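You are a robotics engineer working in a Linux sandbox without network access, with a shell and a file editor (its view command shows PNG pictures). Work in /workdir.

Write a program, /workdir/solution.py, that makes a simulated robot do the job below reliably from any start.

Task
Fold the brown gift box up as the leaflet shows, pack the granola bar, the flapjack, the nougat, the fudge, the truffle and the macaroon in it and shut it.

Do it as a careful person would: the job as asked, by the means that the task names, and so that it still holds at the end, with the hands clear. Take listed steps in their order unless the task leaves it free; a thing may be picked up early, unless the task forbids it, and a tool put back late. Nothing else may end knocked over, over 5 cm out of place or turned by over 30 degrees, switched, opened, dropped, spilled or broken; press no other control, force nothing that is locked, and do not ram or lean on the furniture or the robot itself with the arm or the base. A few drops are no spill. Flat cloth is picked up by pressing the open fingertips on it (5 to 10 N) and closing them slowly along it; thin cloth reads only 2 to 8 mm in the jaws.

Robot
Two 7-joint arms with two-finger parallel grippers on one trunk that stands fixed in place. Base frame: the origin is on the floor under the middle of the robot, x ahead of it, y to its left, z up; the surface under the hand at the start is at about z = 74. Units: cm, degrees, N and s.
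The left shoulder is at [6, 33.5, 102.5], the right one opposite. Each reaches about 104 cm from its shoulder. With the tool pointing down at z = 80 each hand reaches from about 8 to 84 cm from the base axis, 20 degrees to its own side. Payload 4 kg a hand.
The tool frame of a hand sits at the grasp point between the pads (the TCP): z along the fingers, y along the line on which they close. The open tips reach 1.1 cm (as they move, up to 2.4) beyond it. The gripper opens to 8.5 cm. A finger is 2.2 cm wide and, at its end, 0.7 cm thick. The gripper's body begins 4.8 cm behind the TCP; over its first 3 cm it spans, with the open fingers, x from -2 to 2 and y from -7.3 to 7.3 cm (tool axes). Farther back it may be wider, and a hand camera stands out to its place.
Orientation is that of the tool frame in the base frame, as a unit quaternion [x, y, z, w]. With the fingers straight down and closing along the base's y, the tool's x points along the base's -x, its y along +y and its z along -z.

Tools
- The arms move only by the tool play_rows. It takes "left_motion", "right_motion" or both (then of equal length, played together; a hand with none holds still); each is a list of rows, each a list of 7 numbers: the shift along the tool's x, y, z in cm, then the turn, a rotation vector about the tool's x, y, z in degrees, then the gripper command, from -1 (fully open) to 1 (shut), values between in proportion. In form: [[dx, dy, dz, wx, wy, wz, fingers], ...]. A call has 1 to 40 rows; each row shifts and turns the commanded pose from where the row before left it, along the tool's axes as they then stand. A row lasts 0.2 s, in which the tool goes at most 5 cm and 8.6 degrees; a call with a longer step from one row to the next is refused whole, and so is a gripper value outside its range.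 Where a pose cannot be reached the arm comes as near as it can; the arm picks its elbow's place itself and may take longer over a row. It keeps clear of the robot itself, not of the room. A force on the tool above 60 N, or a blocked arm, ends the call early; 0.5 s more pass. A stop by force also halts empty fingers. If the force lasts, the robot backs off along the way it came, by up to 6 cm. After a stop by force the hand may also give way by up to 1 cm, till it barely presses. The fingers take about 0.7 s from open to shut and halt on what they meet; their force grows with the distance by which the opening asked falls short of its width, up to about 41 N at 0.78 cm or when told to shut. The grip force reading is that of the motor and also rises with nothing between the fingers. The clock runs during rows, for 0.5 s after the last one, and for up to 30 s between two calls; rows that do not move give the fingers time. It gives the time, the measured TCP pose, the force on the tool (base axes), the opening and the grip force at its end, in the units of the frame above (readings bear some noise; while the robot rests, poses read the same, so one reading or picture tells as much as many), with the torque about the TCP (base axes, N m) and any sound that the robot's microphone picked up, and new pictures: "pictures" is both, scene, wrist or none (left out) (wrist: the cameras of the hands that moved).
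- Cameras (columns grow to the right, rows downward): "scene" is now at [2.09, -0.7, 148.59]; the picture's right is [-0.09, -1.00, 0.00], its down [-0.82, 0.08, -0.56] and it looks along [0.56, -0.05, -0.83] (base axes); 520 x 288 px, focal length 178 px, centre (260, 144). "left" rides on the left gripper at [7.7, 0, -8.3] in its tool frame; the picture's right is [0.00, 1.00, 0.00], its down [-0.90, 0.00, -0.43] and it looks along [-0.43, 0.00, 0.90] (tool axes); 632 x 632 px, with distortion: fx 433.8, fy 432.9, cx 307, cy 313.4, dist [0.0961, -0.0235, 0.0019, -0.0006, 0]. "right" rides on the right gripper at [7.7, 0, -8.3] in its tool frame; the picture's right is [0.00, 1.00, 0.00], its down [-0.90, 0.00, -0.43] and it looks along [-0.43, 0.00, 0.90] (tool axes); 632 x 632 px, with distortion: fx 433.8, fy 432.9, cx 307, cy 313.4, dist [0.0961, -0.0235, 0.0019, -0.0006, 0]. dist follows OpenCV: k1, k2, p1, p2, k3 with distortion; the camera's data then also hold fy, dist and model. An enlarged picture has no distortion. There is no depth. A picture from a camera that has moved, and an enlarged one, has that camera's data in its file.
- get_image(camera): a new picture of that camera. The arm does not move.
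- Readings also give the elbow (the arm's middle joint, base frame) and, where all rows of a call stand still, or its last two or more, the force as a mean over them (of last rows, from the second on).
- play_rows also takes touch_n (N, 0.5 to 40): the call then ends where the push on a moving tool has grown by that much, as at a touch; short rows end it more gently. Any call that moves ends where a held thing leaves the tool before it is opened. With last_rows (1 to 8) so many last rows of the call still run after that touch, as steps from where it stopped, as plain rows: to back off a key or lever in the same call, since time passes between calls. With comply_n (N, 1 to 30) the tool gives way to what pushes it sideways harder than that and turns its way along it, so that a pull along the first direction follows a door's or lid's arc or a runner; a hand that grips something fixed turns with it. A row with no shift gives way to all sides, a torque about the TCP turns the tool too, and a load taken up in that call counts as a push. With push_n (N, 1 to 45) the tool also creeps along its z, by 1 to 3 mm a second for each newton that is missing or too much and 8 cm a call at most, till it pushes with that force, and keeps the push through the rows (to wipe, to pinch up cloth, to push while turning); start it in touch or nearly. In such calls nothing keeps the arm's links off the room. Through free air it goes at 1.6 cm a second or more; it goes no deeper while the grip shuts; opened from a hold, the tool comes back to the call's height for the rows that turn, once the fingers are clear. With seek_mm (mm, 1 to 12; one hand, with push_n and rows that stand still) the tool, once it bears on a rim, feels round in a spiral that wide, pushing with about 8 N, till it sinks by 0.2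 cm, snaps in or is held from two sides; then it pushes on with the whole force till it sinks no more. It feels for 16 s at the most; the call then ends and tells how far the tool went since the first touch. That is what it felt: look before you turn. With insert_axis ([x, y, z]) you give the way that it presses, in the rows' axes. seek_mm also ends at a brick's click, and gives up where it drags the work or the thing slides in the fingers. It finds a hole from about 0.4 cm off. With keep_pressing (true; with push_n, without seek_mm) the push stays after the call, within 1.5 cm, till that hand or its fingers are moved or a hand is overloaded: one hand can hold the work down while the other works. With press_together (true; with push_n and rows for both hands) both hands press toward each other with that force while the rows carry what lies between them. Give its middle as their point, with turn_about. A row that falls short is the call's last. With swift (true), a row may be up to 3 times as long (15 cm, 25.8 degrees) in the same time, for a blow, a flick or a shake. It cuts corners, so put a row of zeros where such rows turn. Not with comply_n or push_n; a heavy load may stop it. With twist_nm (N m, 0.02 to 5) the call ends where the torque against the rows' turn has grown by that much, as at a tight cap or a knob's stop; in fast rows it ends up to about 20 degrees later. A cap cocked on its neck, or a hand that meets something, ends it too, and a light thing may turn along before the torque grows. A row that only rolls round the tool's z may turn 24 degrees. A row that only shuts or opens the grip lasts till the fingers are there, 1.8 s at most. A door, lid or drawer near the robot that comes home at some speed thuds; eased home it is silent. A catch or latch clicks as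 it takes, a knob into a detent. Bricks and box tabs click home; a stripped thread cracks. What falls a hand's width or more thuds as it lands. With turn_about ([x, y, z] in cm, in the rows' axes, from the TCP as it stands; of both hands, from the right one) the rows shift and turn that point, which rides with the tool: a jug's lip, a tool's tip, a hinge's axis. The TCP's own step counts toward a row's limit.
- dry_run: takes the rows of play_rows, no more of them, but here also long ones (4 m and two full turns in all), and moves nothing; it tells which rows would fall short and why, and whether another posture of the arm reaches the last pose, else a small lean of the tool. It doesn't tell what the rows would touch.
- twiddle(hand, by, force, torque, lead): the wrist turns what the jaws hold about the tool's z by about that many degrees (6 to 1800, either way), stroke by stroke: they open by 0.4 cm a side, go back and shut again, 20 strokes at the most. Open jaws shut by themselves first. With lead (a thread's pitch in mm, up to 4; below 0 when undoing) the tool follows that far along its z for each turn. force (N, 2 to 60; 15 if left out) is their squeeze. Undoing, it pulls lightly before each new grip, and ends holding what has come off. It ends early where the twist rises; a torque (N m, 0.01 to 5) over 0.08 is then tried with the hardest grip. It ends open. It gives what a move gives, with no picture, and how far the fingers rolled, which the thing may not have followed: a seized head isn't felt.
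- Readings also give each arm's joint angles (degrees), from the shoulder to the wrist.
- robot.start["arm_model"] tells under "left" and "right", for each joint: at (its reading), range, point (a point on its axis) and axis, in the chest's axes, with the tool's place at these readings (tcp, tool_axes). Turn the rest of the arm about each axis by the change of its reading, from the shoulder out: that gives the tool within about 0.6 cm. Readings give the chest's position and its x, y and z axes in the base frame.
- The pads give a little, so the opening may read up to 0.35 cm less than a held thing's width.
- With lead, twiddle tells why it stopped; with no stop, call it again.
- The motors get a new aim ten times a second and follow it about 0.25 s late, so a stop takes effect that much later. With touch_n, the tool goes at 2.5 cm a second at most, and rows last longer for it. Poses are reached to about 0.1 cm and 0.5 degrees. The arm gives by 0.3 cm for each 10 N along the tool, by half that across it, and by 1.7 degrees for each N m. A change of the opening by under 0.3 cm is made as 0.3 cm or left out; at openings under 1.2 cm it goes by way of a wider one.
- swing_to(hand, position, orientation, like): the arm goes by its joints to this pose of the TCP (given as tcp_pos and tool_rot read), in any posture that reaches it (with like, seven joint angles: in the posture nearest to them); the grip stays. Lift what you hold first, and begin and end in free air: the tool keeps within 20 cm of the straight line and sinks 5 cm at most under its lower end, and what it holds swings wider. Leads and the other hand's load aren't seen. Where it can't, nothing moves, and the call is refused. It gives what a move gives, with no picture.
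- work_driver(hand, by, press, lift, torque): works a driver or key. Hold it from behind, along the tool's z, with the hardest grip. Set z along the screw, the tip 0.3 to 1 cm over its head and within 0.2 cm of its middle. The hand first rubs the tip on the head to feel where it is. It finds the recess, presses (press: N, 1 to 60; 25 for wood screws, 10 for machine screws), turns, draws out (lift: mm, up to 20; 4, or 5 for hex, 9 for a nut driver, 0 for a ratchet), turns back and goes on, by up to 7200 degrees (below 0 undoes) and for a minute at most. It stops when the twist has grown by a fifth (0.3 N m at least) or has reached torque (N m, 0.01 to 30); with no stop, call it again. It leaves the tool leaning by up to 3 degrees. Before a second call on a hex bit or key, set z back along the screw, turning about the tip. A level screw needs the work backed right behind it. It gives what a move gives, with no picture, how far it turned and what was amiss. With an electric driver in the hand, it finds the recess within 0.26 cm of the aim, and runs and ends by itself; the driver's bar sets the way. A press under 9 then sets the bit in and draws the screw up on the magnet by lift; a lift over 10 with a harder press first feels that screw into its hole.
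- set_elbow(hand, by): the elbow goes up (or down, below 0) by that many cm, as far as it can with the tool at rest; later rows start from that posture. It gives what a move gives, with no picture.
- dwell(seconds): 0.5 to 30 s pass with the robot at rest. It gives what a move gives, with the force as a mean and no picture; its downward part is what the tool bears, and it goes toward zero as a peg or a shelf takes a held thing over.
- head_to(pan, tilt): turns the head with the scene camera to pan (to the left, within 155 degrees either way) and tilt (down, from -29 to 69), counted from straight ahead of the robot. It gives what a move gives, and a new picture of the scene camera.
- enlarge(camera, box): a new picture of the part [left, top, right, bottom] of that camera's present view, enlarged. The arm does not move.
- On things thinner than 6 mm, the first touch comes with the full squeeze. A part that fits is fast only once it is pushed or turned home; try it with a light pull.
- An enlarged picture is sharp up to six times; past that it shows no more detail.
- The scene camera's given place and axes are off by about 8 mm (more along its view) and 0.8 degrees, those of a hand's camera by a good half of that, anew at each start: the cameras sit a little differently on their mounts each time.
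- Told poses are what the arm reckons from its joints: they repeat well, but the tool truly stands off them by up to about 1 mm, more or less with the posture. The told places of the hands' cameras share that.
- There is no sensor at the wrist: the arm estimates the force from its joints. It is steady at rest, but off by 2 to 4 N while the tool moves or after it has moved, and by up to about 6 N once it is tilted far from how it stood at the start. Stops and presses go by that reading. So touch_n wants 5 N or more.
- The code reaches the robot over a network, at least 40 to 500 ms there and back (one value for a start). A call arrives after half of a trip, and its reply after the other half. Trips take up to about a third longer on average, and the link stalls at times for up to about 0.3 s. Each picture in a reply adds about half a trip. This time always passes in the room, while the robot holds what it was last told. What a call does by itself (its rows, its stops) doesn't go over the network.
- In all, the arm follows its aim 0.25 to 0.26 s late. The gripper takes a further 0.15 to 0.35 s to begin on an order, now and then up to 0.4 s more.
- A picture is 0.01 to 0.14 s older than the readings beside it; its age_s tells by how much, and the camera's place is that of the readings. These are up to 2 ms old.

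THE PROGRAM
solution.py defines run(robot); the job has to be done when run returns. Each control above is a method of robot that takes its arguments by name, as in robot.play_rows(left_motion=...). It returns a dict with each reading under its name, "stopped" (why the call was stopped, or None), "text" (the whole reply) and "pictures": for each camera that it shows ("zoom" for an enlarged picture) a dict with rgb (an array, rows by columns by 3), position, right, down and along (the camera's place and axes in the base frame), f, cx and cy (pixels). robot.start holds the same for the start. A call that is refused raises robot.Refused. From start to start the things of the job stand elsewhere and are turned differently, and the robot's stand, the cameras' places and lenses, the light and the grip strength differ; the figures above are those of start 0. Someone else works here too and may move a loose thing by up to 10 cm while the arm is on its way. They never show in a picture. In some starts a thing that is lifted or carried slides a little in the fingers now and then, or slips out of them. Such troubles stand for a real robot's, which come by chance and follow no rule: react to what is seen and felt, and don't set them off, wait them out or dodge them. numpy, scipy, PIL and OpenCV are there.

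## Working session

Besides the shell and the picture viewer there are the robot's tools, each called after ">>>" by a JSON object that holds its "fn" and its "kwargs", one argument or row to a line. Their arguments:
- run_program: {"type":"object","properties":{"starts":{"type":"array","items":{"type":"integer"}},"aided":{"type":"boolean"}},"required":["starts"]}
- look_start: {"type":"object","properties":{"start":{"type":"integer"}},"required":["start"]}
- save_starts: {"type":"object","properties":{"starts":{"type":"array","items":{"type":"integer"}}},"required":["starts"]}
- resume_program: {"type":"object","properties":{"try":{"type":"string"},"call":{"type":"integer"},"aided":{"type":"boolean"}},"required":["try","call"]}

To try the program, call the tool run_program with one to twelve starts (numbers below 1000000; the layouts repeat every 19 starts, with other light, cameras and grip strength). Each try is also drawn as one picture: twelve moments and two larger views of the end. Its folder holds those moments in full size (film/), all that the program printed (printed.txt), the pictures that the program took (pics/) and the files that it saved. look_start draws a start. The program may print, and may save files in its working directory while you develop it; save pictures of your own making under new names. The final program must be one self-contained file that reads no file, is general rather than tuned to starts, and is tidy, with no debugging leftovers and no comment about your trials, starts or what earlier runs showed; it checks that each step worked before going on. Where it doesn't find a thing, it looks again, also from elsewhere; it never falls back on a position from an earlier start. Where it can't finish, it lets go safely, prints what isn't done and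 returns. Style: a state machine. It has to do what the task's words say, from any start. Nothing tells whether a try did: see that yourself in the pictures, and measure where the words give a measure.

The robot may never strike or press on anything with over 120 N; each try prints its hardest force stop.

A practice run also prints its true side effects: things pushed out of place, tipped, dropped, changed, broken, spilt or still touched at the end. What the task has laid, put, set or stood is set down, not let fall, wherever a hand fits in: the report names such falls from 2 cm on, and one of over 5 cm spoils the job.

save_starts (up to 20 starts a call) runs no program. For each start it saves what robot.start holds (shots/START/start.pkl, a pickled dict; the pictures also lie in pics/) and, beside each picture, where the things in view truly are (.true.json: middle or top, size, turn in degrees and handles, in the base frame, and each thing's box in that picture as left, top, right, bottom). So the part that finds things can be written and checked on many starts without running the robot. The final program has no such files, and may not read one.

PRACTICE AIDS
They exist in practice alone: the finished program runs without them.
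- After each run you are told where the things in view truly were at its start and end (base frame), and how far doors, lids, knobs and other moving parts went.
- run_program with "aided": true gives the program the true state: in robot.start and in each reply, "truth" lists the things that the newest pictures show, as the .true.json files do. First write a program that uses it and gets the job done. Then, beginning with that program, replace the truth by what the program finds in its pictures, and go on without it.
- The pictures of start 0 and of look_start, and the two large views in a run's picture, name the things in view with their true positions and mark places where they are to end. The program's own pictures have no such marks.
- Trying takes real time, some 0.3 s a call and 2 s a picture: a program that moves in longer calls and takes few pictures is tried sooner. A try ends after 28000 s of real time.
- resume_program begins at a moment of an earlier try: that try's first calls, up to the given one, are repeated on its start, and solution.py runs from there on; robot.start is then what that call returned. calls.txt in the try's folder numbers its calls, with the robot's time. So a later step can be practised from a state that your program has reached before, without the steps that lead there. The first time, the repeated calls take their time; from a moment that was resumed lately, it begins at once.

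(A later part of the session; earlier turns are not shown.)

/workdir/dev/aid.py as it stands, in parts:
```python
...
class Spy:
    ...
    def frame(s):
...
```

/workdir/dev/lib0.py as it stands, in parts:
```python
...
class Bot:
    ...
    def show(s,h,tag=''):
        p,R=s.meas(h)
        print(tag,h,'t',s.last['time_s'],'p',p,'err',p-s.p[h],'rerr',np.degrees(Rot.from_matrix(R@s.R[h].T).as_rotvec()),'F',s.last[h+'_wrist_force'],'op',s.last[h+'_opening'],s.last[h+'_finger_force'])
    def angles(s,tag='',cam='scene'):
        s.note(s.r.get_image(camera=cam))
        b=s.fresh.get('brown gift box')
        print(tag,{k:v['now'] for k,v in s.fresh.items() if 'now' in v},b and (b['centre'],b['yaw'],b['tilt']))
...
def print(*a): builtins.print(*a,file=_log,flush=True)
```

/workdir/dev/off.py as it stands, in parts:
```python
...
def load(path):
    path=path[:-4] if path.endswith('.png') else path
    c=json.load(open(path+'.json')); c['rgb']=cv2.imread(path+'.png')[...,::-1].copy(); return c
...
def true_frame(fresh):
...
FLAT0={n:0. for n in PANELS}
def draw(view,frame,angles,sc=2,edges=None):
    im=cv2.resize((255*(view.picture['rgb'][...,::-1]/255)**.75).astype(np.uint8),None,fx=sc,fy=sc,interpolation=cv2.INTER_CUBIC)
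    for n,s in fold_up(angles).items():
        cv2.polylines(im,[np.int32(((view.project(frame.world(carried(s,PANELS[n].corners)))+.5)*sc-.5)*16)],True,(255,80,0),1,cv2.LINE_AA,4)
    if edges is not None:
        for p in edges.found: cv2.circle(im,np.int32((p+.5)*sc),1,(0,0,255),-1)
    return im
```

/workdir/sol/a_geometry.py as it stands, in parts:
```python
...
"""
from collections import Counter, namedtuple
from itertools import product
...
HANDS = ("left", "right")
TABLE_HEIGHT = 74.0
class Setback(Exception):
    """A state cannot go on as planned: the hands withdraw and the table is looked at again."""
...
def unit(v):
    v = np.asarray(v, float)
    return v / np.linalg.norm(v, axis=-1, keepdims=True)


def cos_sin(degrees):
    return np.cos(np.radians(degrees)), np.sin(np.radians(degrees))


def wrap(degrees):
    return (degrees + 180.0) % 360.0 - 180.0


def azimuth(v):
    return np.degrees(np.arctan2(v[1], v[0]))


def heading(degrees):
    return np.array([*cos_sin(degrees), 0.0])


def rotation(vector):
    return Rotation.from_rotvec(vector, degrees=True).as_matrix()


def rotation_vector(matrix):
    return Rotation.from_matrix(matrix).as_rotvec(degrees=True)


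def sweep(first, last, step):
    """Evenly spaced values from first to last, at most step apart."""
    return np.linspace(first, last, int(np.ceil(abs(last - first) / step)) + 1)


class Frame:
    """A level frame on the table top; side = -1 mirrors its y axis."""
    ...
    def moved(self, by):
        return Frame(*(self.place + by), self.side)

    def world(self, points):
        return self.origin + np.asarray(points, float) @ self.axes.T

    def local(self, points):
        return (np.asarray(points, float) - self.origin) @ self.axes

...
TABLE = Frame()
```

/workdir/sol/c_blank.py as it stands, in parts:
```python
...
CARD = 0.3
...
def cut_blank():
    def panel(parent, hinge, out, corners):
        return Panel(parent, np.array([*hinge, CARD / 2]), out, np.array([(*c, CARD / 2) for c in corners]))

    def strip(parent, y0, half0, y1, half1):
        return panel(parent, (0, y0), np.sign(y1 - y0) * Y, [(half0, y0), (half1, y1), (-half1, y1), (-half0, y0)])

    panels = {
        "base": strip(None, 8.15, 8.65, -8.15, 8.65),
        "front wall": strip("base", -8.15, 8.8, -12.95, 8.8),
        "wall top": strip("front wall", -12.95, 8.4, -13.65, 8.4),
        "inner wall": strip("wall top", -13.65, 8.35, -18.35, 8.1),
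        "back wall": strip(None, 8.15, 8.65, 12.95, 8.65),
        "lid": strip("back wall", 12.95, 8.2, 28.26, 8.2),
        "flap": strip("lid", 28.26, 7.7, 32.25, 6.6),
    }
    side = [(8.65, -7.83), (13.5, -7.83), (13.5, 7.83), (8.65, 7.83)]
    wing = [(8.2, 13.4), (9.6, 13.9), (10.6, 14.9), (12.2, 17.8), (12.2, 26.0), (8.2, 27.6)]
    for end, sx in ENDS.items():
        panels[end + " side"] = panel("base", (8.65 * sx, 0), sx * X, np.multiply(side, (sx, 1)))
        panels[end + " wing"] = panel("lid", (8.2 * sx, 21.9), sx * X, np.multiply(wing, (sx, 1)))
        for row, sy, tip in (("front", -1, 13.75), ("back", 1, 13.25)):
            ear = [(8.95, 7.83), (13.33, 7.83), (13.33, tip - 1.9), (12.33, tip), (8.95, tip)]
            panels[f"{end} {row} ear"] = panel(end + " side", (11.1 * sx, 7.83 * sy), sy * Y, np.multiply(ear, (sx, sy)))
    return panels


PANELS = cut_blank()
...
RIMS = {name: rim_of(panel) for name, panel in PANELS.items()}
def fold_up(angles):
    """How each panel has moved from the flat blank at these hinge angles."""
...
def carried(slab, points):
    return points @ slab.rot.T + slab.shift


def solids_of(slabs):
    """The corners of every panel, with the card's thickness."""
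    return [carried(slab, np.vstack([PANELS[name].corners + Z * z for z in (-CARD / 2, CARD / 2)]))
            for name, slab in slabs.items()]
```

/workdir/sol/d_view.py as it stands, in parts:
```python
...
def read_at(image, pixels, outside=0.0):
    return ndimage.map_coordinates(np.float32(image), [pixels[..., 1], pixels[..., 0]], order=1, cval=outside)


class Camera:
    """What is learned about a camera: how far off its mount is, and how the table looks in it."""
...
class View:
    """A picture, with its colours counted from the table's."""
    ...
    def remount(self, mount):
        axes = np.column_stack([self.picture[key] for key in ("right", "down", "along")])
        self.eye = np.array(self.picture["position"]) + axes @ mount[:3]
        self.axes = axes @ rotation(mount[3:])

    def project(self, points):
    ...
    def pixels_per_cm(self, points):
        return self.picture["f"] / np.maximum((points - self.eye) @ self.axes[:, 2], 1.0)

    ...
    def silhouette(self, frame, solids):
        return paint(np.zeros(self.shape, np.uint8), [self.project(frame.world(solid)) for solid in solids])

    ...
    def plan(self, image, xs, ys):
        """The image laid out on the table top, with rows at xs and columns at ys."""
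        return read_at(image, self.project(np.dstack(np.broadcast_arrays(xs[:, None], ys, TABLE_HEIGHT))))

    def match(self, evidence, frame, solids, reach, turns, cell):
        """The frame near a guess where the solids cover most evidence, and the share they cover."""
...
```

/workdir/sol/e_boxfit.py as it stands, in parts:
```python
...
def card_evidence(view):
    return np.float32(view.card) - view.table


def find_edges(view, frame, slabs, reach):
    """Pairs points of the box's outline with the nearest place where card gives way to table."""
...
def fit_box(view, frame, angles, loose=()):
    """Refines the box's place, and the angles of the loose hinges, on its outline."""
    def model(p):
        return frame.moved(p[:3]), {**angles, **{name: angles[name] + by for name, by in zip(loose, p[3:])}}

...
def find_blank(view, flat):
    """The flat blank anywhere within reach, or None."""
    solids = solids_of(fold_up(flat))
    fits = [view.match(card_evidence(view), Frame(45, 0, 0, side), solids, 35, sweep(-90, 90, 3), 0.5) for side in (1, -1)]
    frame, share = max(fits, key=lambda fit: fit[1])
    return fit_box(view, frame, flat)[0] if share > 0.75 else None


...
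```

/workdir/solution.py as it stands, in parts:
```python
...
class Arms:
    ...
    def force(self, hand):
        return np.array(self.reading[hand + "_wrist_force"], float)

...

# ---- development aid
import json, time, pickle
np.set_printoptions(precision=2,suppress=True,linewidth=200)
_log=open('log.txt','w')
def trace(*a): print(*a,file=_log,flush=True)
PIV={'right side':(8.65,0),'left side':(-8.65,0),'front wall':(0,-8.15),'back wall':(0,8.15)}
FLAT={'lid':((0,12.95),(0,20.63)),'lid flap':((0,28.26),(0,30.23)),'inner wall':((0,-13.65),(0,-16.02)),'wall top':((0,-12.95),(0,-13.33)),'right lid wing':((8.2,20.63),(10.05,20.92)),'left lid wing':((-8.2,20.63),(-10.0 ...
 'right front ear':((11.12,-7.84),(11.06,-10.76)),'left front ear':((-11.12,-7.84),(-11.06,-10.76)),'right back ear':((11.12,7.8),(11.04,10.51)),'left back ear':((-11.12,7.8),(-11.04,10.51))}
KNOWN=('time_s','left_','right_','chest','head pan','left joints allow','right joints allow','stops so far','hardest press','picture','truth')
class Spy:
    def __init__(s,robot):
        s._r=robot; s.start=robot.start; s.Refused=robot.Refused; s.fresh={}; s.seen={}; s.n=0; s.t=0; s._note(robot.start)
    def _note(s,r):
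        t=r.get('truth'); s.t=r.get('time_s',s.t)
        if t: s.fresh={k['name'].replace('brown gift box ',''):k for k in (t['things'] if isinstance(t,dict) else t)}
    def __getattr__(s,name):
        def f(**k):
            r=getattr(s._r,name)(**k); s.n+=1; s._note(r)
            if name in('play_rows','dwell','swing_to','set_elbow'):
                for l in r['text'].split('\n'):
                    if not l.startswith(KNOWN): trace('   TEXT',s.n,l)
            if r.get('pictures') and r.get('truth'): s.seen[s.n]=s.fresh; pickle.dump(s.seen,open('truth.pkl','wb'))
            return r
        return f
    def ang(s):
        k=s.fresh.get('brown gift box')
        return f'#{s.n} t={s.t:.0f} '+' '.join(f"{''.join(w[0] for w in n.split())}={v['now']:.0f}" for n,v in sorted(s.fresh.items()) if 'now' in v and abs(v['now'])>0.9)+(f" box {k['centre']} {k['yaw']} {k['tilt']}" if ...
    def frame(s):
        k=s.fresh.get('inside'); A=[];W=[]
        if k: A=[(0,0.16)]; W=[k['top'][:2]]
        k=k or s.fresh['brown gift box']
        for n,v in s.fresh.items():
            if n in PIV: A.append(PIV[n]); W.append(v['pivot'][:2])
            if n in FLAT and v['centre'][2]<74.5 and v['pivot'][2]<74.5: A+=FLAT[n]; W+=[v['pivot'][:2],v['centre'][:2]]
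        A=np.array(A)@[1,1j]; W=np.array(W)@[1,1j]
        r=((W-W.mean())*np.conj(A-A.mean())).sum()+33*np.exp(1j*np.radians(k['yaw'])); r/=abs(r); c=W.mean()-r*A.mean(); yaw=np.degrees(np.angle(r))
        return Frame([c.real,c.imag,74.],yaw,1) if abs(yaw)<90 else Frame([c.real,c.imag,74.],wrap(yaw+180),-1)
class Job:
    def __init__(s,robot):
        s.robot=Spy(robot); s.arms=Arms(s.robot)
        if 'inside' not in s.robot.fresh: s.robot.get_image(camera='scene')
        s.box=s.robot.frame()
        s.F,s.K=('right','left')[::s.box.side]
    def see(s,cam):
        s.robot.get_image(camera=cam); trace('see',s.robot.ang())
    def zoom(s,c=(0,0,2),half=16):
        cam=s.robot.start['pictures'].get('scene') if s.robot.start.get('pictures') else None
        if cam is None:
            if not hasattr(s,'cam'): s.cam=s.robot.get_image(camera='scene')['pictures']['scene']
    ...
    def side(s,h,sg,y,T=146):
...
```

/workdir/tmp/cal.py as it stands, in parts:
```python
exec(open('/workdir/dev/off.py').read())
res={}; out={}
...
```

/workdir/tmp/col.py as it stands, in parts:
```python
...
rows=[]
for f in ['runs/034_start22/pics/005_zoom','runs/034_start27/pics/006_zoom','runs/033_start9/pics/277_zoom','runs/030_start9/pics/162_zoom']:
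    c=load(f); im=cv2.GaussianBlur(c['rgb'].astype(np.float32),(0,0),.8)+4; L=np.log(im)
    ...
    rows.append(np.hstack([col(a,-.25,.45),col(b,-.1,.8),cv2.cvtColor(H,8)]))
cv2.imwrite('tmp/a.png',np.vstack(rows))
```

```bash
cd /workdir
sed -i 's/("front", -1, 13.75), ("back", 1, 13.25)/("front", -1, 13.85), ("back", 1, 13.33)/; s/(9.6, 13.9), (10.6, 14.9)/(9.65, 13.85), (10.7, 14.8)/' sol/c_blank.py
cat >> sol/e_boxfit.py <<'E'
def in_sight(eye, slabs, points):
    """Which of the points, given like the eye in the box frame, no panel hides."""
    seen = np.ones(len(points), bool)
    for name, slab in slabs.items():
        start, end = (eye - slab.shift) @ slab.rot, (points - slab.shift) @ slab.rot
        share = (CARD / 2 - start[2]) / (end[:, 2] - start[2] + 1e-9)
        hits = (start + share[:, None] * (end - start))[:, :2]
        corners = PANELS[name].corners[:, :2]
        seen &= ~((0 < share) & (share < 1) & np.all((corners.min(axis=0) < hits) & (hits < corners.max(axis=0)), axis=1))
    return seen


def branch(name):
    """A panel and all panels that hang on it."""
    return [name] + [part for child, panel in PANELS.items() if panel.parent == name for part in branch(child)]


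def dark_rims(view, frame, slabs, names):
    """How well the panels' cut edges lie on thin dark lines, as which the card's flutes show."""
    eye = frame.local(view.eye)
    parts = []
    for name in names:
        flat, outward, cut = RIMS[name]
        slab = slabs[name]
        parts.append((carried(slab, flat[cut]), outward[cut] @ slab.rot.T, np.cross(outward[cut], Z) @ slab.rot.T))
    points, outward, tangent = map(np.concatenate, zip(*parts))
    shown = (np.sum(outward * unit(eye - points), axis=1) > 0.3) & in_sight(eye, slabs, points + 0.1 * outward)
    points, tangent = frame.world(points[shown]), tangent[shown] @ frame.axes.T
    across = 0.32 * unit(np.cross(tangent, points - view.eye))
    left, middle, right = (np.mean([read_at(view.light, view.project(points + side * across + along * tangent))
                                    for along in (-0.2, 0, 0.2)], axis=0) for side in (-1, 0, 1))
    depth = np.clip(np.minimum(left, right) - middle, 0, 0.4)
    return float(np.sum(depth * read_at(view.open, view.project(points))))


def hinge_scores(view, frame, angles, name, trials):
    evidence = card_evidence(view) / view.pixels_per_cm(frame.origin) ** 2
    scores = []
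    for angle in trials:
        slabs = fold_up({**angles, name: angle})
        scores.append((np.vdot(evidence, view.silhouette(frame, solids_of(slabs))), dark_rims(view, frame, slabs, branch(name))))
    return np.array(scores)


E
cat > tmp/ang.py <<'E'
exec(open('/workdir/dev/off.py').read())
cam=Camera(); v=View(load('runs/033_start9/pics/176_zoom'),cam)
tray=dict(FLAT0); tray.update({n:88. for n in PANELS if 'side' in n or ' ear' in n}); tray.update({'front wall':89.5,'wall top':80.5,'inner wall':98.6})
v=View(load('shots/9/pics/000_scene'),cam); fr=find_blank(v,FLAT0); print(fr.place)
ims=[];plots=[]
for f,ang,names in(('runs/030_start9/pics/162_zoom',{**tray,'far wing':92,'near wing':93,'flap':66,'back wall':3},['far side','near side','far back ear','near back ear','far wing','near wing','flap']),
      ('runs/033_start9/pics/277_zoom',{**tray,'far wing':92,'near wing':93,'flap':66,'back wall':41},['near side','far back ear','back wall','near wing']),
      ('runs/032_start9/pics/202_zoom',{**tray,'far wing':92,'near wing':93,'flap':85,'back wall':88,'lid':93},['lid'])):
    v=View(load(f),cam); t=time.process_time()
    g,share=v.match(card_evidence(v),fr,solids_of(fold_up(ang)),12,sweep(-30,30,3),.4); g2,a2=fit_box(v,g,ang,['back wall','lid','far side','near side']); print(g.place,share,g2.place,{k:round(a2[k]) for k in('back wall','lid','far side','near side')},time.process_time()-t)
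    ims.append(draw(v,g2,a2,1,find_edges(v,g2,fold_up(a2),.5)))
    for n in names:
        tr=sweep(-20,130,2); t=time.process_time(); S=hinge_scores(v,g2,a2,n,tr); im=np.zeros((160,260,3),np.uint8)
        for k,(col,gain) in enumerate((((0,255,255),4),((255,255,0),12))): cv2.polylines(im,[np.int32(np.c_[(tr+20)*1.7,20-(S[:,k]-S[:,k].max())*gain])],False,col)
        cv2.line(im,(187,0),(187,160),(90,90,90)); cv2.putText(im,f'{n} {tr[S[:,0].argmax()]} {tr[S[:,1].argmax()]} {time.process_time()-t:.1f}s',(3,12),0,.4,(255,255,255)); im[:,0]=90; plots.append(im)
cv2.imwrite('tmp/a.png',np.vstack([np.hstack(ims),np.hstack(plots[:6]),np.hstack(plots[6:])]))
E
python tmp/ang.py
```

```text
[41.54 -2.84  2.01]
[41.54 -3.24  2.01] 0.7943575 [41.63 -3.06  3.52] {'back wall': 5, 'lid': -1, 'far side': 87, 'near side': 89} 0.12735067999999994
[41.94 -3.24  2.01] 0.76686865 [42.01 -3.25  2.91] {'back wall': 38, 'lid': 1, 'far side': 88, 'near side': 88} 0.21017695000000014
[41.14 -3.64  2.01] 0.82574725 [41.61 -3.56  2.86] {'back wall': 87, 'lid': 93, 'far side': 90, 'near side': 88} 0.17133317000000048
```

View /workdir/tmp/a.png

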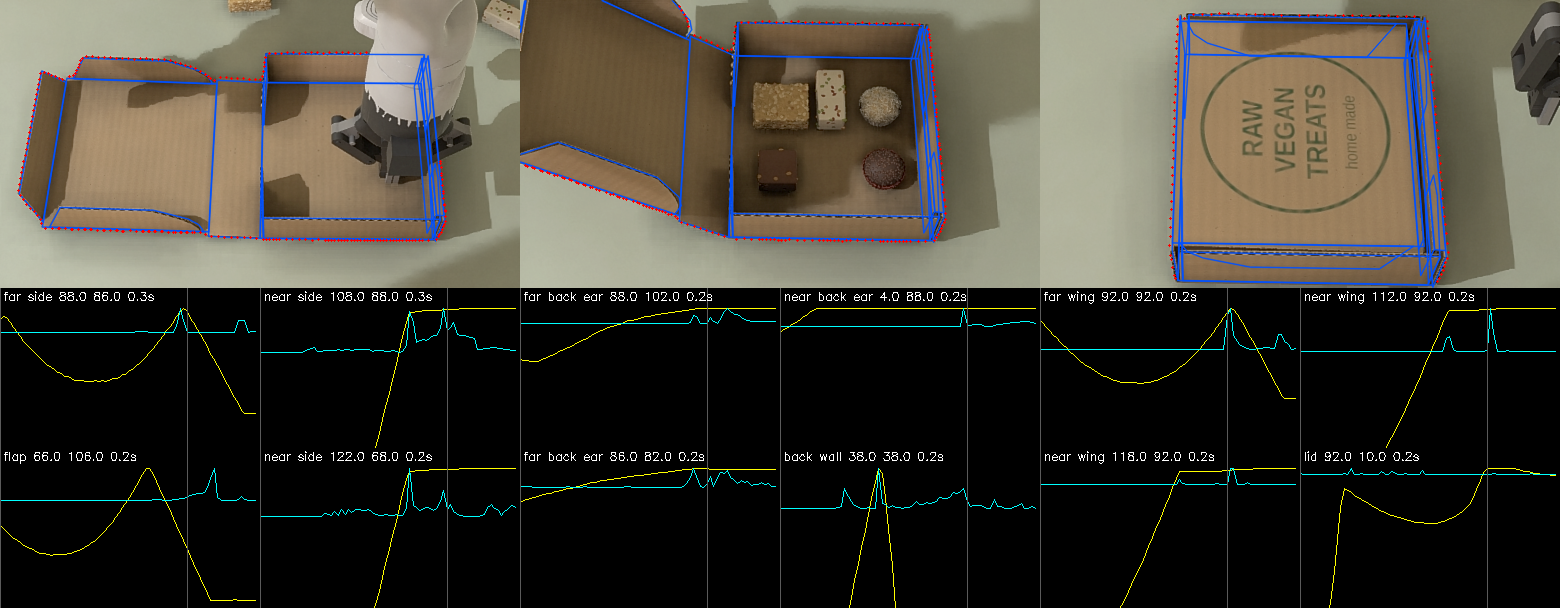

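```bash
cd /workdir && cat dev/e10.py; cut -c1-150 runs/023_start9/log.txt | head -30; grep -E "edge|B in|lift|lower" runs/030_start9/log.txt | cut -c1-150 | head -12
```

```text
def run(robot):
    s=Job(robot); a=s.arms
    s.lid_parts(156,150); s.zoom((0,14,3),14)
    at=s.back_up(); s.zoom((0,6,6),14)
    s.park('right',18,10)
    for t in (15,30,40,50,60,70,80,86,90,93,96):
        c,n=cos_sin(t)
        a.move('left',[at(-13.7*n+.15*c,4.95+13.7*c+.15*n,15)],step=1,rest=1); s.rep('left','shut')
        if t in (50,80): s.zoom((0,0,5),12)
    a.wait(8); s.zoom((0,0,5),12)
    a.move('left',[at(-13.7,9,15)],step=1,rest=3); s.rep('left','off'); s.park('left',18,22); a.wait(8); s.zoom((0,0,5),12)
top tip [ 0.08 -7.11  5.15] lag [ 0.07 -0.01  0.05] F [-0.41 -0.39  0.3 ] op 0.0 elb -23 #2 t=199 fw=90 iw=106 ls=88 rbe=87 rfe=90 rs=88 wt=73 box [39
top tip [ 0.07 -7.    5.03] lag [0.05 0.1  0.23] F [-0.55  1.32  3.  ] op 0.0 elb -22 #3 t=200 fw=90 iw=106 ls=88 rbe=87 rfe=90 rs=88 wt=73 box [39.9,
top tip [ 0.05 -6.83  4.71] lag [0.06 0.26 0.21] F [-0.43  1.92  2.2 ] op 0.0 elb -22 #4 t=201 fw=90 iw=106 ls=88 rbe=87 rfe=90 rs=88 wt=73 box [39.9,
top tip [ 0.06 -6.78  4.65] lag [0.06 0.31 0.45] F [-1.51  2.46  7.3 ] op 0.0 elb -22 #5 t=203 fw=90 iw=104 ls=88 rbe=87 rfe=90 rs=88 wt=75 box [39.9,
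top tip [ 0.05 -6.76  4.6 ] lag [0.05 0.34 0.7 ] F [-3.01  2.51 12.8 ] op 0.0 elb -22 #6 t=204 fw=90 iw=99 ls=89 rbe=87 rfe=90 rs=89 wt=80 box [39.9, 
   TEXT 7 heard: click, click
open tip [-0.02 -7.07  7.97] lag [-0.01  0.03 -0.03] F [-0.04 -1.   -1.3 ] op 0.0 elb -24 #8 t=213 fw=90 iw=98 ls=89 rbe=87 rfe=90 rs=89 wt=80 box [39
zoom #10 t=213 fw=90 iw=98 lfe=90 ls=89 rbe=87 rfe=90 rs=89 wt=80 box [39.9, -3.6, 74.1] 2.0 0
4.9, -23.3, -7.5, 19.9]
left_elbow: [42.31, 47.99, 117.6]
right_tcp_pos: [40.14, -10.7, 84.37]
right_tool_rot: [1.0, 0.017, -0.002, 0.0]
right_wrist_force: [0.0, -1.0, -1.3]
right_mean force: [-0.01, -1.04, -0.78]
right_moment: [0.14, 0.05, -0.24]
right_opening: 0.0
right_finger_force: 18.6
right_joint angles: [28.0, 29.5, -6.6, 110.1, 4.7, 40.8, -35.5]
right_elbow: [24.49, -23.8, 139.1]
right joints allow a turn about the tool's z of: [210.0, -270.0]
chest position: [-0.05, -0.02, 102.46]
chest axes: [[1.0, 0.0, 0.0004], [0.0, 1.0, 0.0002], [-0.0004, -0.0002, 1.0]]
head pan, tilt: [4.0, 58.8]
edge tip [13.54 21.77  0.04] lag [0.37 0.04 0.24] F [5.21 2.6  3.2 ] op 3.99 elb -15 #6 t=227 fw=90 iw=98 lfe=90 ls=89 rbe=87 rfe=90 rs=89 wt=80 box [
B in tip [13.42 21.54  0.28] lag [0.3  0.07 0.09] F [ 6.   -0.14 -0.4 ] op 3.99 elb -15 #7 t=231 bw=3 fw=90 iw=98 lfe=90 ls=89 l=1 rbe=87 rfe=90 rs=89
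lift tip [13.35 20.66  3.79] lag [0.38 0.18 0.06] F [ 6.76  1.34 -1.5 ] op 3.96 elb -15 #8 t=233 bw=17 fw=90 iw=98 lfe=90 ls=89 l=7 rbe=87 rfe=90 rs=8
lift tip [13.34 18.58  6.76] lag [0.38 0.19 0.05] F [ 6.05  3.67 -1.7 ] op 3.99 elb -15 #9 t=235 bw=35 fw=90 iw=98 lfe=90 ls=89 l=8 rbe=87 rfe=90 rs=8
lift tip [12.9  13.74  9.48] lag [-0.04  0.06  0.05] F [-0.39  0.32  0.  ] op 3.99 elb -15 #10 t=237 bw=10 fw=90 iw=98 lfe=90 ls=89 l=-3 rbe=87 rfe=90
lift tip [12.87 10.83  9.79] lag [-0.08  0.05  0.  ] F [-1.38  0.45 -0.6 ] op 3.99 elb -15 #11 t=238 bw=10 fw=90 iw=98 lfe=90 ls=89 l=-3 rbe=87 rfe=90
lower tip [12.95 21.24  1.99] lag [-0.05  0.14 -0.02] F [-0.89  0.34 -0.3 ] op 3.99 elb -15 #14 t=242 bw=10 fw=90 iw=98 lbe=88 lfe=90 ls=89 rbe=87 wt=
edge tip [13.49 21.77  0.01] lag [ 0.32 -0.01  0.21] F [ 4.09 -0.36 -0.8 ] op 3.96 elb -4 #23 t=269 bw=1 lbe=88 ls=89 rbe=87 rs=89 box [40.0, -3.0, 74
B in tip [13.38 21.88  0.25] lag [ 0.67 -0.15  0.09] F [ 8.79  2.06 -3.  ] op 3.99 elb -4 #24 t=273 bw=1 lbe=88 ls=89 rbe=87 rlw=11 rs=89 box [39.9, -
edge tip [-13.61  22.05  -0.  ] lag [-0.46  0.03  0.2 ] F [-7.59 -2.2   3.5 ] op 3.99 elb -3 #29 t=293 bw=2 lbe=88 ls=89 rbe=87 rlw=92 rs=89 box [39.9
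B in tip [-13.54  21.75   0.01] lag [-0.71 -0.02 -0.14] F [-8.87 -1.55  0.2 ] op 3.99 elb -4 #30 t=296 bw=2 lbe=88 llw=8 ls=89 rbe=87 rlw=92 rs=89 box
edge tip [ 0.13 33.79  0.03] lag [0.01 0.58 0.23] F [ 0.47 11.89  6.1 ] op 4.03 elb -7 #38 t=325 bw=2 lbe=88 llw=93 ls=89 rbe=87 rlw=92 rs=89 box [40.
```

```bash
cd /workdir && sed -n '/^def run/,$p' runs/023_start9/solution.py; sed -n '/^def run/,$p' runs/022_start9/solution.py; cut -c1-130 runs/022_start9/log.txt | head -22; grep -E "^roll" runs/021_start9/log.txt | cut -c1-135
```

```text
def run(robot):
    s=Job(robot); a=s.arms; h=s.F
    s.goto(h,s.jaw(-Y,7.1,6),7)
    for z in (5.1,4.8,4.5,4.2,3.9):
        a.move(h,[s.jaw(-Y,7.1,z)],step=.3,rest=1); s.rep(h,'top')
    a.wait(6)
    a.move(h,[s.jaw(-Y,7.1,8)],rest=4); s.rep(h,'open'); s.zoom((0,-6,3),9)
    trace(a.reading['text'][-600:])
def run(robot):
    s=Job(robot); a=s.arms; h=s.F
    s.box=Frame([39.93,-2.9,74],1.8)
    a.aim[h]=s.jaw(-Y,6.5,1.1)
    for r,z in ((6.5,1.5),(6.5,1.8),(6.8,2.0),(7.2,2.0),(7.6,2.0),(8,2.0),(8.4,1.8),(8.8,1.6),(9.2,1.4)):
        a.move(h,[s.jaw(-Y,r,z)],step=.3,rest=1); s.rep(h,'roll')
    s.zoom((0,-6,3),9)
    a.move(h,[s.jaw(-Y,5,2),s.jaw(-Y,4.5,4),s.jaw(-Y,4.5,11)],step=1,rest=4); s.rep(h,'open'); s.zoom((0,-6,3),9)
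roll tip [-0.12 -5.78  1.38] lag [-0.13  0.69 -0.12] F [ 1.66  8.25 -2.7 ] op 0.0 elb -20 #1 t=177 fw=89 iw=95 lbe=88 lfe=90 rbe=8
roll tip [-0.15 -5.95  1.72] lag [-0.17  0.53 -0.08] F [ 0.59  6.08 -2.1 ] op 0.0 elb -20 #2 t=179 fw=89 iw=98 lbe=88 lfe=90 rbe=8
roll tip [-0.17 -6.    1.84] lag [-0.19  0.77 -0.16] F [ 0.31  9.8  -3.2 ] op 0.0 elb -21 #3 t=180 fw=89 iw=99 lbe=88 lfe=90 rbe=8
roll tip [-0.18 -6.19  1.99] lag [-0.2   0.97 -0.01] F [ 0.32 13.5  -2.6 ] op 0.0 elb -21 #4 t=182 fw=89 iw=102 lbe=88 lfe=90 rbe=
roll tip [-0.17 -6.49  2.01] lag [-0.19  1.07  0.01] F [ 0.19 15.5  -2.4 ] op 0.0 elb -21 #5 t=183 fw=90 iw=108 lbe=88 lfe=90 rbe=
roll tip [-0.2  -6.65  2.05] lag [-0.21  1.31  0.05] F [ 0.29 18.9  -2.8 ] op 0.0 elb -21 #6 t=185 fw=90 iw=109 lbe=88 lfe=90 rbe=
roll tip [-0.16 -6.75  2.05] lag [-0.18  1.61  0.25] F [-0.87 23.34  2.2 ] op 0.0 elb -21 #7 t=186 fw=90 iw=109 lbe=88 lfe=90 rbe=
roll tip [-0.13 -6.89  2.05] lag [-0.16  1.87  0.45] F [-2.26 26.88  5.5 ] op 0.0 elb -21 #8 t=188 fw=90 iw=109 lbe=88 lfe=90 rbe=
roll tip [-0.12 -7.03  2.06] lag [-0.14  2.13  0.66] F [-1.82 31.07  8.4 ] op 0.0 elb -21 #9 t=189 fw=90 iw=108 lbe=88 lfe=90 rbe=
zoom #11 t=189 fw=90 iw=107 lbe=88 lfe=90 rbe=87 rfe=90 wt=72 box [39.9, -3.8, 74.1] 2.0 0
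open tip [-0.16 -4.5  11.02] lag [-0.16  0.    0.02] F [-0.51 -0.38 -1.3 ] op 0.0 elb -23 #12 t=195 fw=90 iw=106 lbe=88 ls=88 rbe=
zoom #13 t=195 fw=90 iw=106 lbe=88 ls=88 rbe=87 rs=88 wt=73 box [39.9, -3.6, 74.1] 2.0 0
roll tip [-0.07 -5.01  5.71] lag [-0.08 -0.2   0.21] F [ 0.53 -5.42  4.6 ] op 0.0 elb -21 #49 t=164 fw=91 iw=25 lbe=88 lfe=102 rbe=87 r
roll tip [-0.05 -4.62  4.93] lag [-0.06 -0.01  0.43] F [-0.04 -4.7   8.8 ] op 0.0 elb -21 #50 t=166 fw=91 iw=45 lbe=88 lfe=100 rbe=87 r
roll tip [-0.05 -4.49  3.8 ] lag [-0.06  0.11  0.2 ] F [-0.01 -0.4   5.2 ] op 0.0 elb -20 #51 t=168 fw=91 iw=59 lbe=88 lfe=95 rbe=87 rf
roll tip [-0.03 -4.56  3.04] lag [-0.04  0.23  0.24] F [0.11 0.4  5.1 ] op 0.0 elb -20 #52 t=169 fw=91 iw=70 lbe=88 lfe=94 rbe=87 rfe=9
roll tip [ 0.01 -4.78  2.32] lag [0.   0.32 0.22] F [0.65 1.48 4.5 ] op 0.0 elb -20 #53 t=171 fw=88 iw=71 lbe=88 lfe=89 rbe=87 rfe=89 w
roll tip [-0.02 -5.16  1.76] lag [-0.04  0.33  0.16] F [1.96 2.04 4.  ] op 0.0 elb -20 #54 t=173 fw=88 iw=80 lbe=88 lfe=89 rbe=87 rfe=8
roll tip [-0.03 -5.63  1.41] lag [-0.04  0.36  0.21] F [0.7  3.38 4.2 ] op 0.0 elb -20 #55 t=174 fw=89 iw=90 lbe=88 lfe=90 rbe=87 rfe=9
roll tip [-0.06 -5.71  1.35] lag [-0.08  0.77  0.25] F [-0.23  8.91  5.3 ] op 0.0 elb -20 #56 t=176 fw=89 iw=91 lbe=88 lfe=90 rbe=87 rf
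roll tip [-0.05 -5.88  1.37] lag [-0.07  1.08  0.27] F [ 1.03 13.97  4.4 ] op 0.0 elb -20 #57 t=177 fw=89 iw=93 lbe=88 lfe=90 rbe=87 rf
roll tip [-0.04 -6.13  1.45] lag [-0.06  1.32  0.35] F [-0.05 17.81  4.  ] op 0.0 elb -21 #58 t=179 fw=89 iw=96 lbe=88 lfe=90 rbe=87 rf
```

```bash
cd /workdir && python - <<'E'
import re
s=open('sol/a_geometry.py').read()
s=s.replace("from collections import Counter","import re\nfrom collections import Counter")
open('sol/a_geometry.py','w').write(s)
s=open('sol/e_boxfit.py').read()
i=s.index('def dark_rims')
s=s[:i]+'''def flutes(view, frame, slabs, names):
    """How well the panels' cut edges lie on dark, rippled lines, as which corrugated card shows."""
    eye = frame.local(view.eye)
    parts = []
    for name in names:
        flat, outward, cut = RIMS[name]
        slab = slabs[name]
        parts.append((carried(slab, flat[cut]), outward[cut] @ slab.rot.T, np.cross(outward[cut], Z) @ slab.rot.T))
    points, outward, tangent = map(np.concatenate, zip(*parts))
    shown = (np.sum(outward * unit(eye - points), axis=1) > 0.3) & in_sight(eye, slabs, points + 0.1 * outward)
    points, tangent = frame.world(points[shown]), tangent[shown] @ frame.axes.T
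    across = 0.32 * unit(np.cross(tangent, points - view.eye))
    line = points + sweep(-0.4, 0.4, 0.1)[:, None, None] * tangent
    left, middle, right = (read_at(view.light, view.project(line + side * across)) for side in (-1, 0, 1))
    depth = np.minimum(left.mean(axis=0), right.mean(axis=0)) - middle.mean(axis=0)
    ripple = middle.std(axis=0) - np.maximum(left.std(axis=0), right.std(axis=0))
    return np.sum(np.sqrt(np.clip(depth, 0, 0.4) * np.clip(ripple, 0, 0.1)) * read_at(view.open, view.project(points)))


def measure_hinge(view, frame, angles, name, low, high):
    """The angle of one hinge that agrees best with the picture; among equals, the nearest to the present."""
    evidence = card_evidence(view) / view.pixels_per_cm(frame.origin) ** 2
    moving = branch(name)

    def score(angle):
        slabs = fold_up({**angles, name: angle})
        area = np.vdot(evidence, view.silhouette(frame, solids_of(slabs)))
        return area + 5 * flutes(view, frame, slabs, moving) - 0.01 * abs(angle - angles[name])

    return max(sweep(low, high, 1.5), key=score)


def missing_card(view, frame, angles):
    """The area in which the picture shows table where the model has card, in square cm."""
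    scale = view.pixels_per_cm(frame.origin)
    inner = cv2.distanceTransform(view.silhouette(frame, solids_of(fold_up(angles))), cv2.DIST_L2, 3) > 0.5 * scale
    return ndimage.binary_opening(inner & view.table, iterations=max(1, round(0.3 * scale))).sum() / scale ** 2


'''
open('sol/e_boxfit.py','w').write(s)
E
cat > sol/b_arms.py <<'E'
# ---------------------------------------------------------------------------------- the arms

Pose = namedtuple("Pose", "pos rot gap")
FULL_GAP = 8.5
PAD_HALF_WIDTH, PAD_THICKNESS = 1.1, 0.65
SHOULDER = {"left": np.array([6.0, 33.5, 102.5]), "right": np.array([6.0, -33.5, 102.5])}
HAND_LENGTH, WRIST_REACH = 30.95, 71.0


class Slipped(Setback):
    """What the hand carried has left it."""


def tip_length(gap):
    """How far the finger tips reach beyond the TCP at an opening."""
    return float(np.interp(gap, [1, 2.5, 4, 5, 6, 7, 8, 8.5], [2.4, 2.35, 2.2, 2.05, 1.87, 1.62, 1.29, 1.1]))


def tip_of(pose):
    return pose.pos + pose.rot[:, 2] * tip_length(pose.gap)


def wrist_of(pose):
    return pose.pos - pose.rot[:, 2] * HAND_LENGTH


def shifted(pose, by):
    return pose._replace(pos=pose.pos + by)


def raised(pose, height):
    """The pose with its tips at least that high over the table."""
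    return shifted(pose, Z * max(0.0, TABLE_HEIGHT + height - tip_of(pose)[2]))


def leaning(toward, degrees):
    """Direction of the fingers of a hand whose wrist leans that far toward a level direction."""
    c, s = cos_sin(degrees)
    return -c * Z - s * unit(toward)


def hand_balls(pose):
    """Balls (x, y, z, radius) that together hold the fingers, the gripper and its camera."""
    half = pose.gap / 2
    finger = [(half + 0.6, 0.9, 1.0), (half + 0.8, 2.8, 1.2), (half + 1.6, 5.6, 1.7), (4 + 0.3 * half, 8.6, 2.2)]
    balls = np.array([(0, side * y, -back, radius) for y, back, radius in finger for side in (-1, 1)]
                     + [(-1, 0, -13, 4.5), (8.3, 0, -12.6, 3.2), (1, 0, -19, 6), (0, 0, -26, 5), (0, 0, -33, 5.5)])
    return np.c_[tip_of(pose) + balls[:, :3] @ pose.rot.T, balls[:, 3]]


def lean_and_roll(hand, pose):
    """Splits an orientation into a lean and the camera's bearing, counted away from the shoulder."""
    z = pose.rot[:, 2]
    axis = np.cross(-Z, z)
    lean = axis / max(np.linalg.norm(axis), 1e-9) * np.degrees(np.arccos(np.clip(-z[2], -1, 1)))
    outward = azimuth(pose.pos - SHOULDER[hand])
    return lean, outward + wrap(azimuth(rotation(-lean) @ pose.rot[:, 0]) - outward)


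def glide(hand, start, end):
    """Poses from start to end that roll the way the wrist's range allows."""
    (lean0, roll0), (lean1, roll1) = lean_and_roll(hand, start), lean_and_roll(hand, end)
    poses = []
    for t in np.linspace(0, 1, 2 + int(abs(roll1 - roll0) // 60))[1:]:
        camera = heading(roll0 + t * (roll1 - roll0))
        upright = np.column_stack([camera, np.cross(-Z, camera), -Z])
        rot = rotation(lean0 + t * (lean1 - lean0)) @ upright
        poses.append(Pose(start.pos + t * (end.pos - start.pos), rot, end.gap))
    return poses


def in_steps(start, path, step):
    """The path cut into steps that fit into one row each."""
    poses = []
    for end in path:
        spin = rotation_vector(start.rot.T @ end.rot)
        count = int(max(1, np.ceil(np.linalg.norm(end.pos - start.pos) / step), np.ceil(np.linalg.norm(spin) / 8.4)))
        for t in np.arange(1, count + 1) / count:
            poses.append(Pose(start.pos + t * (end.pos - start.pos), start.rot @ rotation(spin * t), end.gap))
        start = end
    return poses


class Arms:
    """Plays paths of poses on the robot and keeps the commanded poses and the last readings."""

    # Out of the head camera's way, with the elbows turned in, away from anything beside the robot.
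    HOME = {"left": TABLE.pose((45, 38, 24)), "right": TABLE.pose((45, -31, 24))}
    POSTURE = {"left": [15, 14, 29, 99, -8, 68, 14], "right": [50, 20, 62, 100, -18, 71, 16]}

    def __init__(self, robot):
        self.robot, self.reading = robot, robot.start
        self.aim = {hand: self.measured(hand) for hand in HANDS}
        self.clicks = 0

    def measured(self, hand):
        rot = Rotation.from_quat(self.reading[hand + "_tool_rot"]).as_matrix()
        gap = float(np.clip(self.reading[hand + "_opening"], 0, FULL_GAP))
        return Pose(np.array(self.reading[hand + "_tcp_pos"], float), rot, gap)

    def lag(self, hand):
        """How far the hand is held back from its aim."""
        return self.measured(hand).pos - self.aim[hand].pos

    def balls(self, hand):
        """Balls that hold the hand and its forearm."""
        pose = self.measured(hand)
        forearm = np.linspace(wrist_of(pose), self.reading[hand + "_elbow"], 9)
        return np.vstack([hand_balls(pose), np.c_[forearm, np.full(9, 5.0)]])

    def play(self, paths, step=4.5, rest=0, carrying=False):
        """Moves the hands together along their paths and rests for some rows at the end."""
        poses = {hand: in_steps(self.aim[hand], path, step) + path[-1:] * rest for hand, path in paths.items()}
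        count = min(40, max(map(len, poses.values())))
        motions = {hand + "_motion": [self._row(hand, path[min(i, len(path) - 1)]) for i in range(count)]
                   for hand, path in poses.items()}
        self._note(self.robot.play_rows(**motions))

        stop = self.reading["stopped"] or ""
        slack = [hand for hand in HANDS if f"({hand} hand)" in stop or self._fell_short(hand)]
        for hand in slack:
            poses.setdefault(hand, [self.aim[hand]])
            self.aim[hand] = self.measured(hand)._replace(gap=self.aim[hand].gap)
        if "left the tool" in stop:
            if carrying:
                raise Slipped(stop)
            # Card that springs off a finger ends a call too; the path simply goes on.
            row = re.search(r"row (\d+)", stop)
            count = max(1, int(row[1])) if row else count
        elif stop or slack:
            raise Setback(stop or f"the {slack[0]} hand cannot get there")

        ahead = {hand: path[count:] or path[-1:] for hand, path in poses.items() if path[count:] or hand in slack}
        if ahead:
            self.play(ahead, 4.9, carrying=carrying)

    def move(self, hand, path, **options):
        self.play({hand: path}, **options)

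    def route(self, hand, goal, height):
        """A path up to a height of the tips, over to above the goal and down onto it."""
        up = raised(self.aim[hand], height)
        return [up, *glide(hand, up, raised(goal, height)), goal]

    def go_home(self, heights):
        away = [hand for hand in heights if self.aim[hand] is not self.HOME[hand]]
        if away:
            self.play({hand: self.route(hand, self.HOME[hand], heights[hand]) for hand in away})
        for hand in away:
            drift = np.subtract(self.reading[hand + "_joint angles"], self.POSTURE[hand])
            if np.abs(drift).max() > 12 or np.linalg.norm(self.lag(hand)) > 0.2:
                self.swing_home(hand)
            self.aim[hand] = self.HOME[hand]

    def swing_home(self, hand):
        home = self.HOME[hand]
        self._note(self.robot.swing_to(hand=hand, position=home.pos.tolist(), like=self.POSTURE[hand],
                                       orientation=Rotation.from_matrix(home.rot).as_quat().tolist()))
        if self.reading["stopped"]:
            self.aim[hand] = self.measured(hand)
            raise Setback(self.reading["stopped"])
        self.aim[hand] = home._replace(gap=self.aim[hand].gap)

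    def wait(self, seconds):
        self._note(self.robot.dwell(seconds=seconds))

    def _row(self, hand, new):
        old, self.aim[hand] = self.aim[hand], new
        grip = np.clip(1 - 2 * new.gap / FULL_GAP, -1, 1)
        return [float(v) for v in (*(old.rot.T @ (new.pos - old.pos)), *rotation_vector(old.rot.T @ new.rot), grip)]

    def _note(self, reading):
        self.reading = reading
        self.clicks += sum(line.count("click") for line in reading["text"].splitlines() if line.startswith("heard"))

    def _fell_short(self, hand):
        """Whether the robot has given up the aim, rather than being held back from it by a load."""
        twist = np.linalg.norm(rotation_vector(self.aim[hand].rot.T @ self.measured(hand).rot))
        load = np.linalg.norm(self.reading[hand + "_wrist_force"])
        return (hand + " hand out of reach" in self.reading["text"]
                or np.linalg.norm(self.lag(hand)) > 0.5 + 0.09 * load or twist > 1.5 + 0.2 * load)


E
cat > sol/g_eyes.py <<'E'
# ---------------------------------------------------------------------------------- keeping track

class Scene:
    """What is known about the table, the box and the things round it, and the looks that keep it up."""

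    CELL = 0.3
    XS, YS = np.arange(15, 95, CELL), np.arange(-65, 65, CELL)

    def __init__(self, robot, arms):
        self.robot, self.arms = robot, arms
        self.cameras = {name: Camera() for name in ("scene", *HANDS)}
        self.head = self.box = self.near_edge = self.right_edge = None
        self.angles = dict.fromkeys(PANELS, 0.0)
        self.clutter, self.leaflet = [], np.zeros((0, 3))

    def turn_head(self, pan):
        self.head = self.robot.head_to(pan=pan, tilt=56)["pictures"]["scene"]

    def zoom(self, points, margin):
        """An enlarged picture from the head that holds the points, with a margin round them."""
        lens = View(self.head, Camera())
        lens.remount(self.cameras["scene"].mount)
        pixels = lens.project((np.reshape(points, (-1, 1, 3)) + margin * BALL).reshape(-1, 3))
        full = np.array(lens.shape[::-1])
        half = np.clip(np.ptp(pixels, axis=0), full / 6, full) / 2
        middle = np.clip((pixels.min(axis=0) + pixels.max(axis=0)) / 2, half, full - half)
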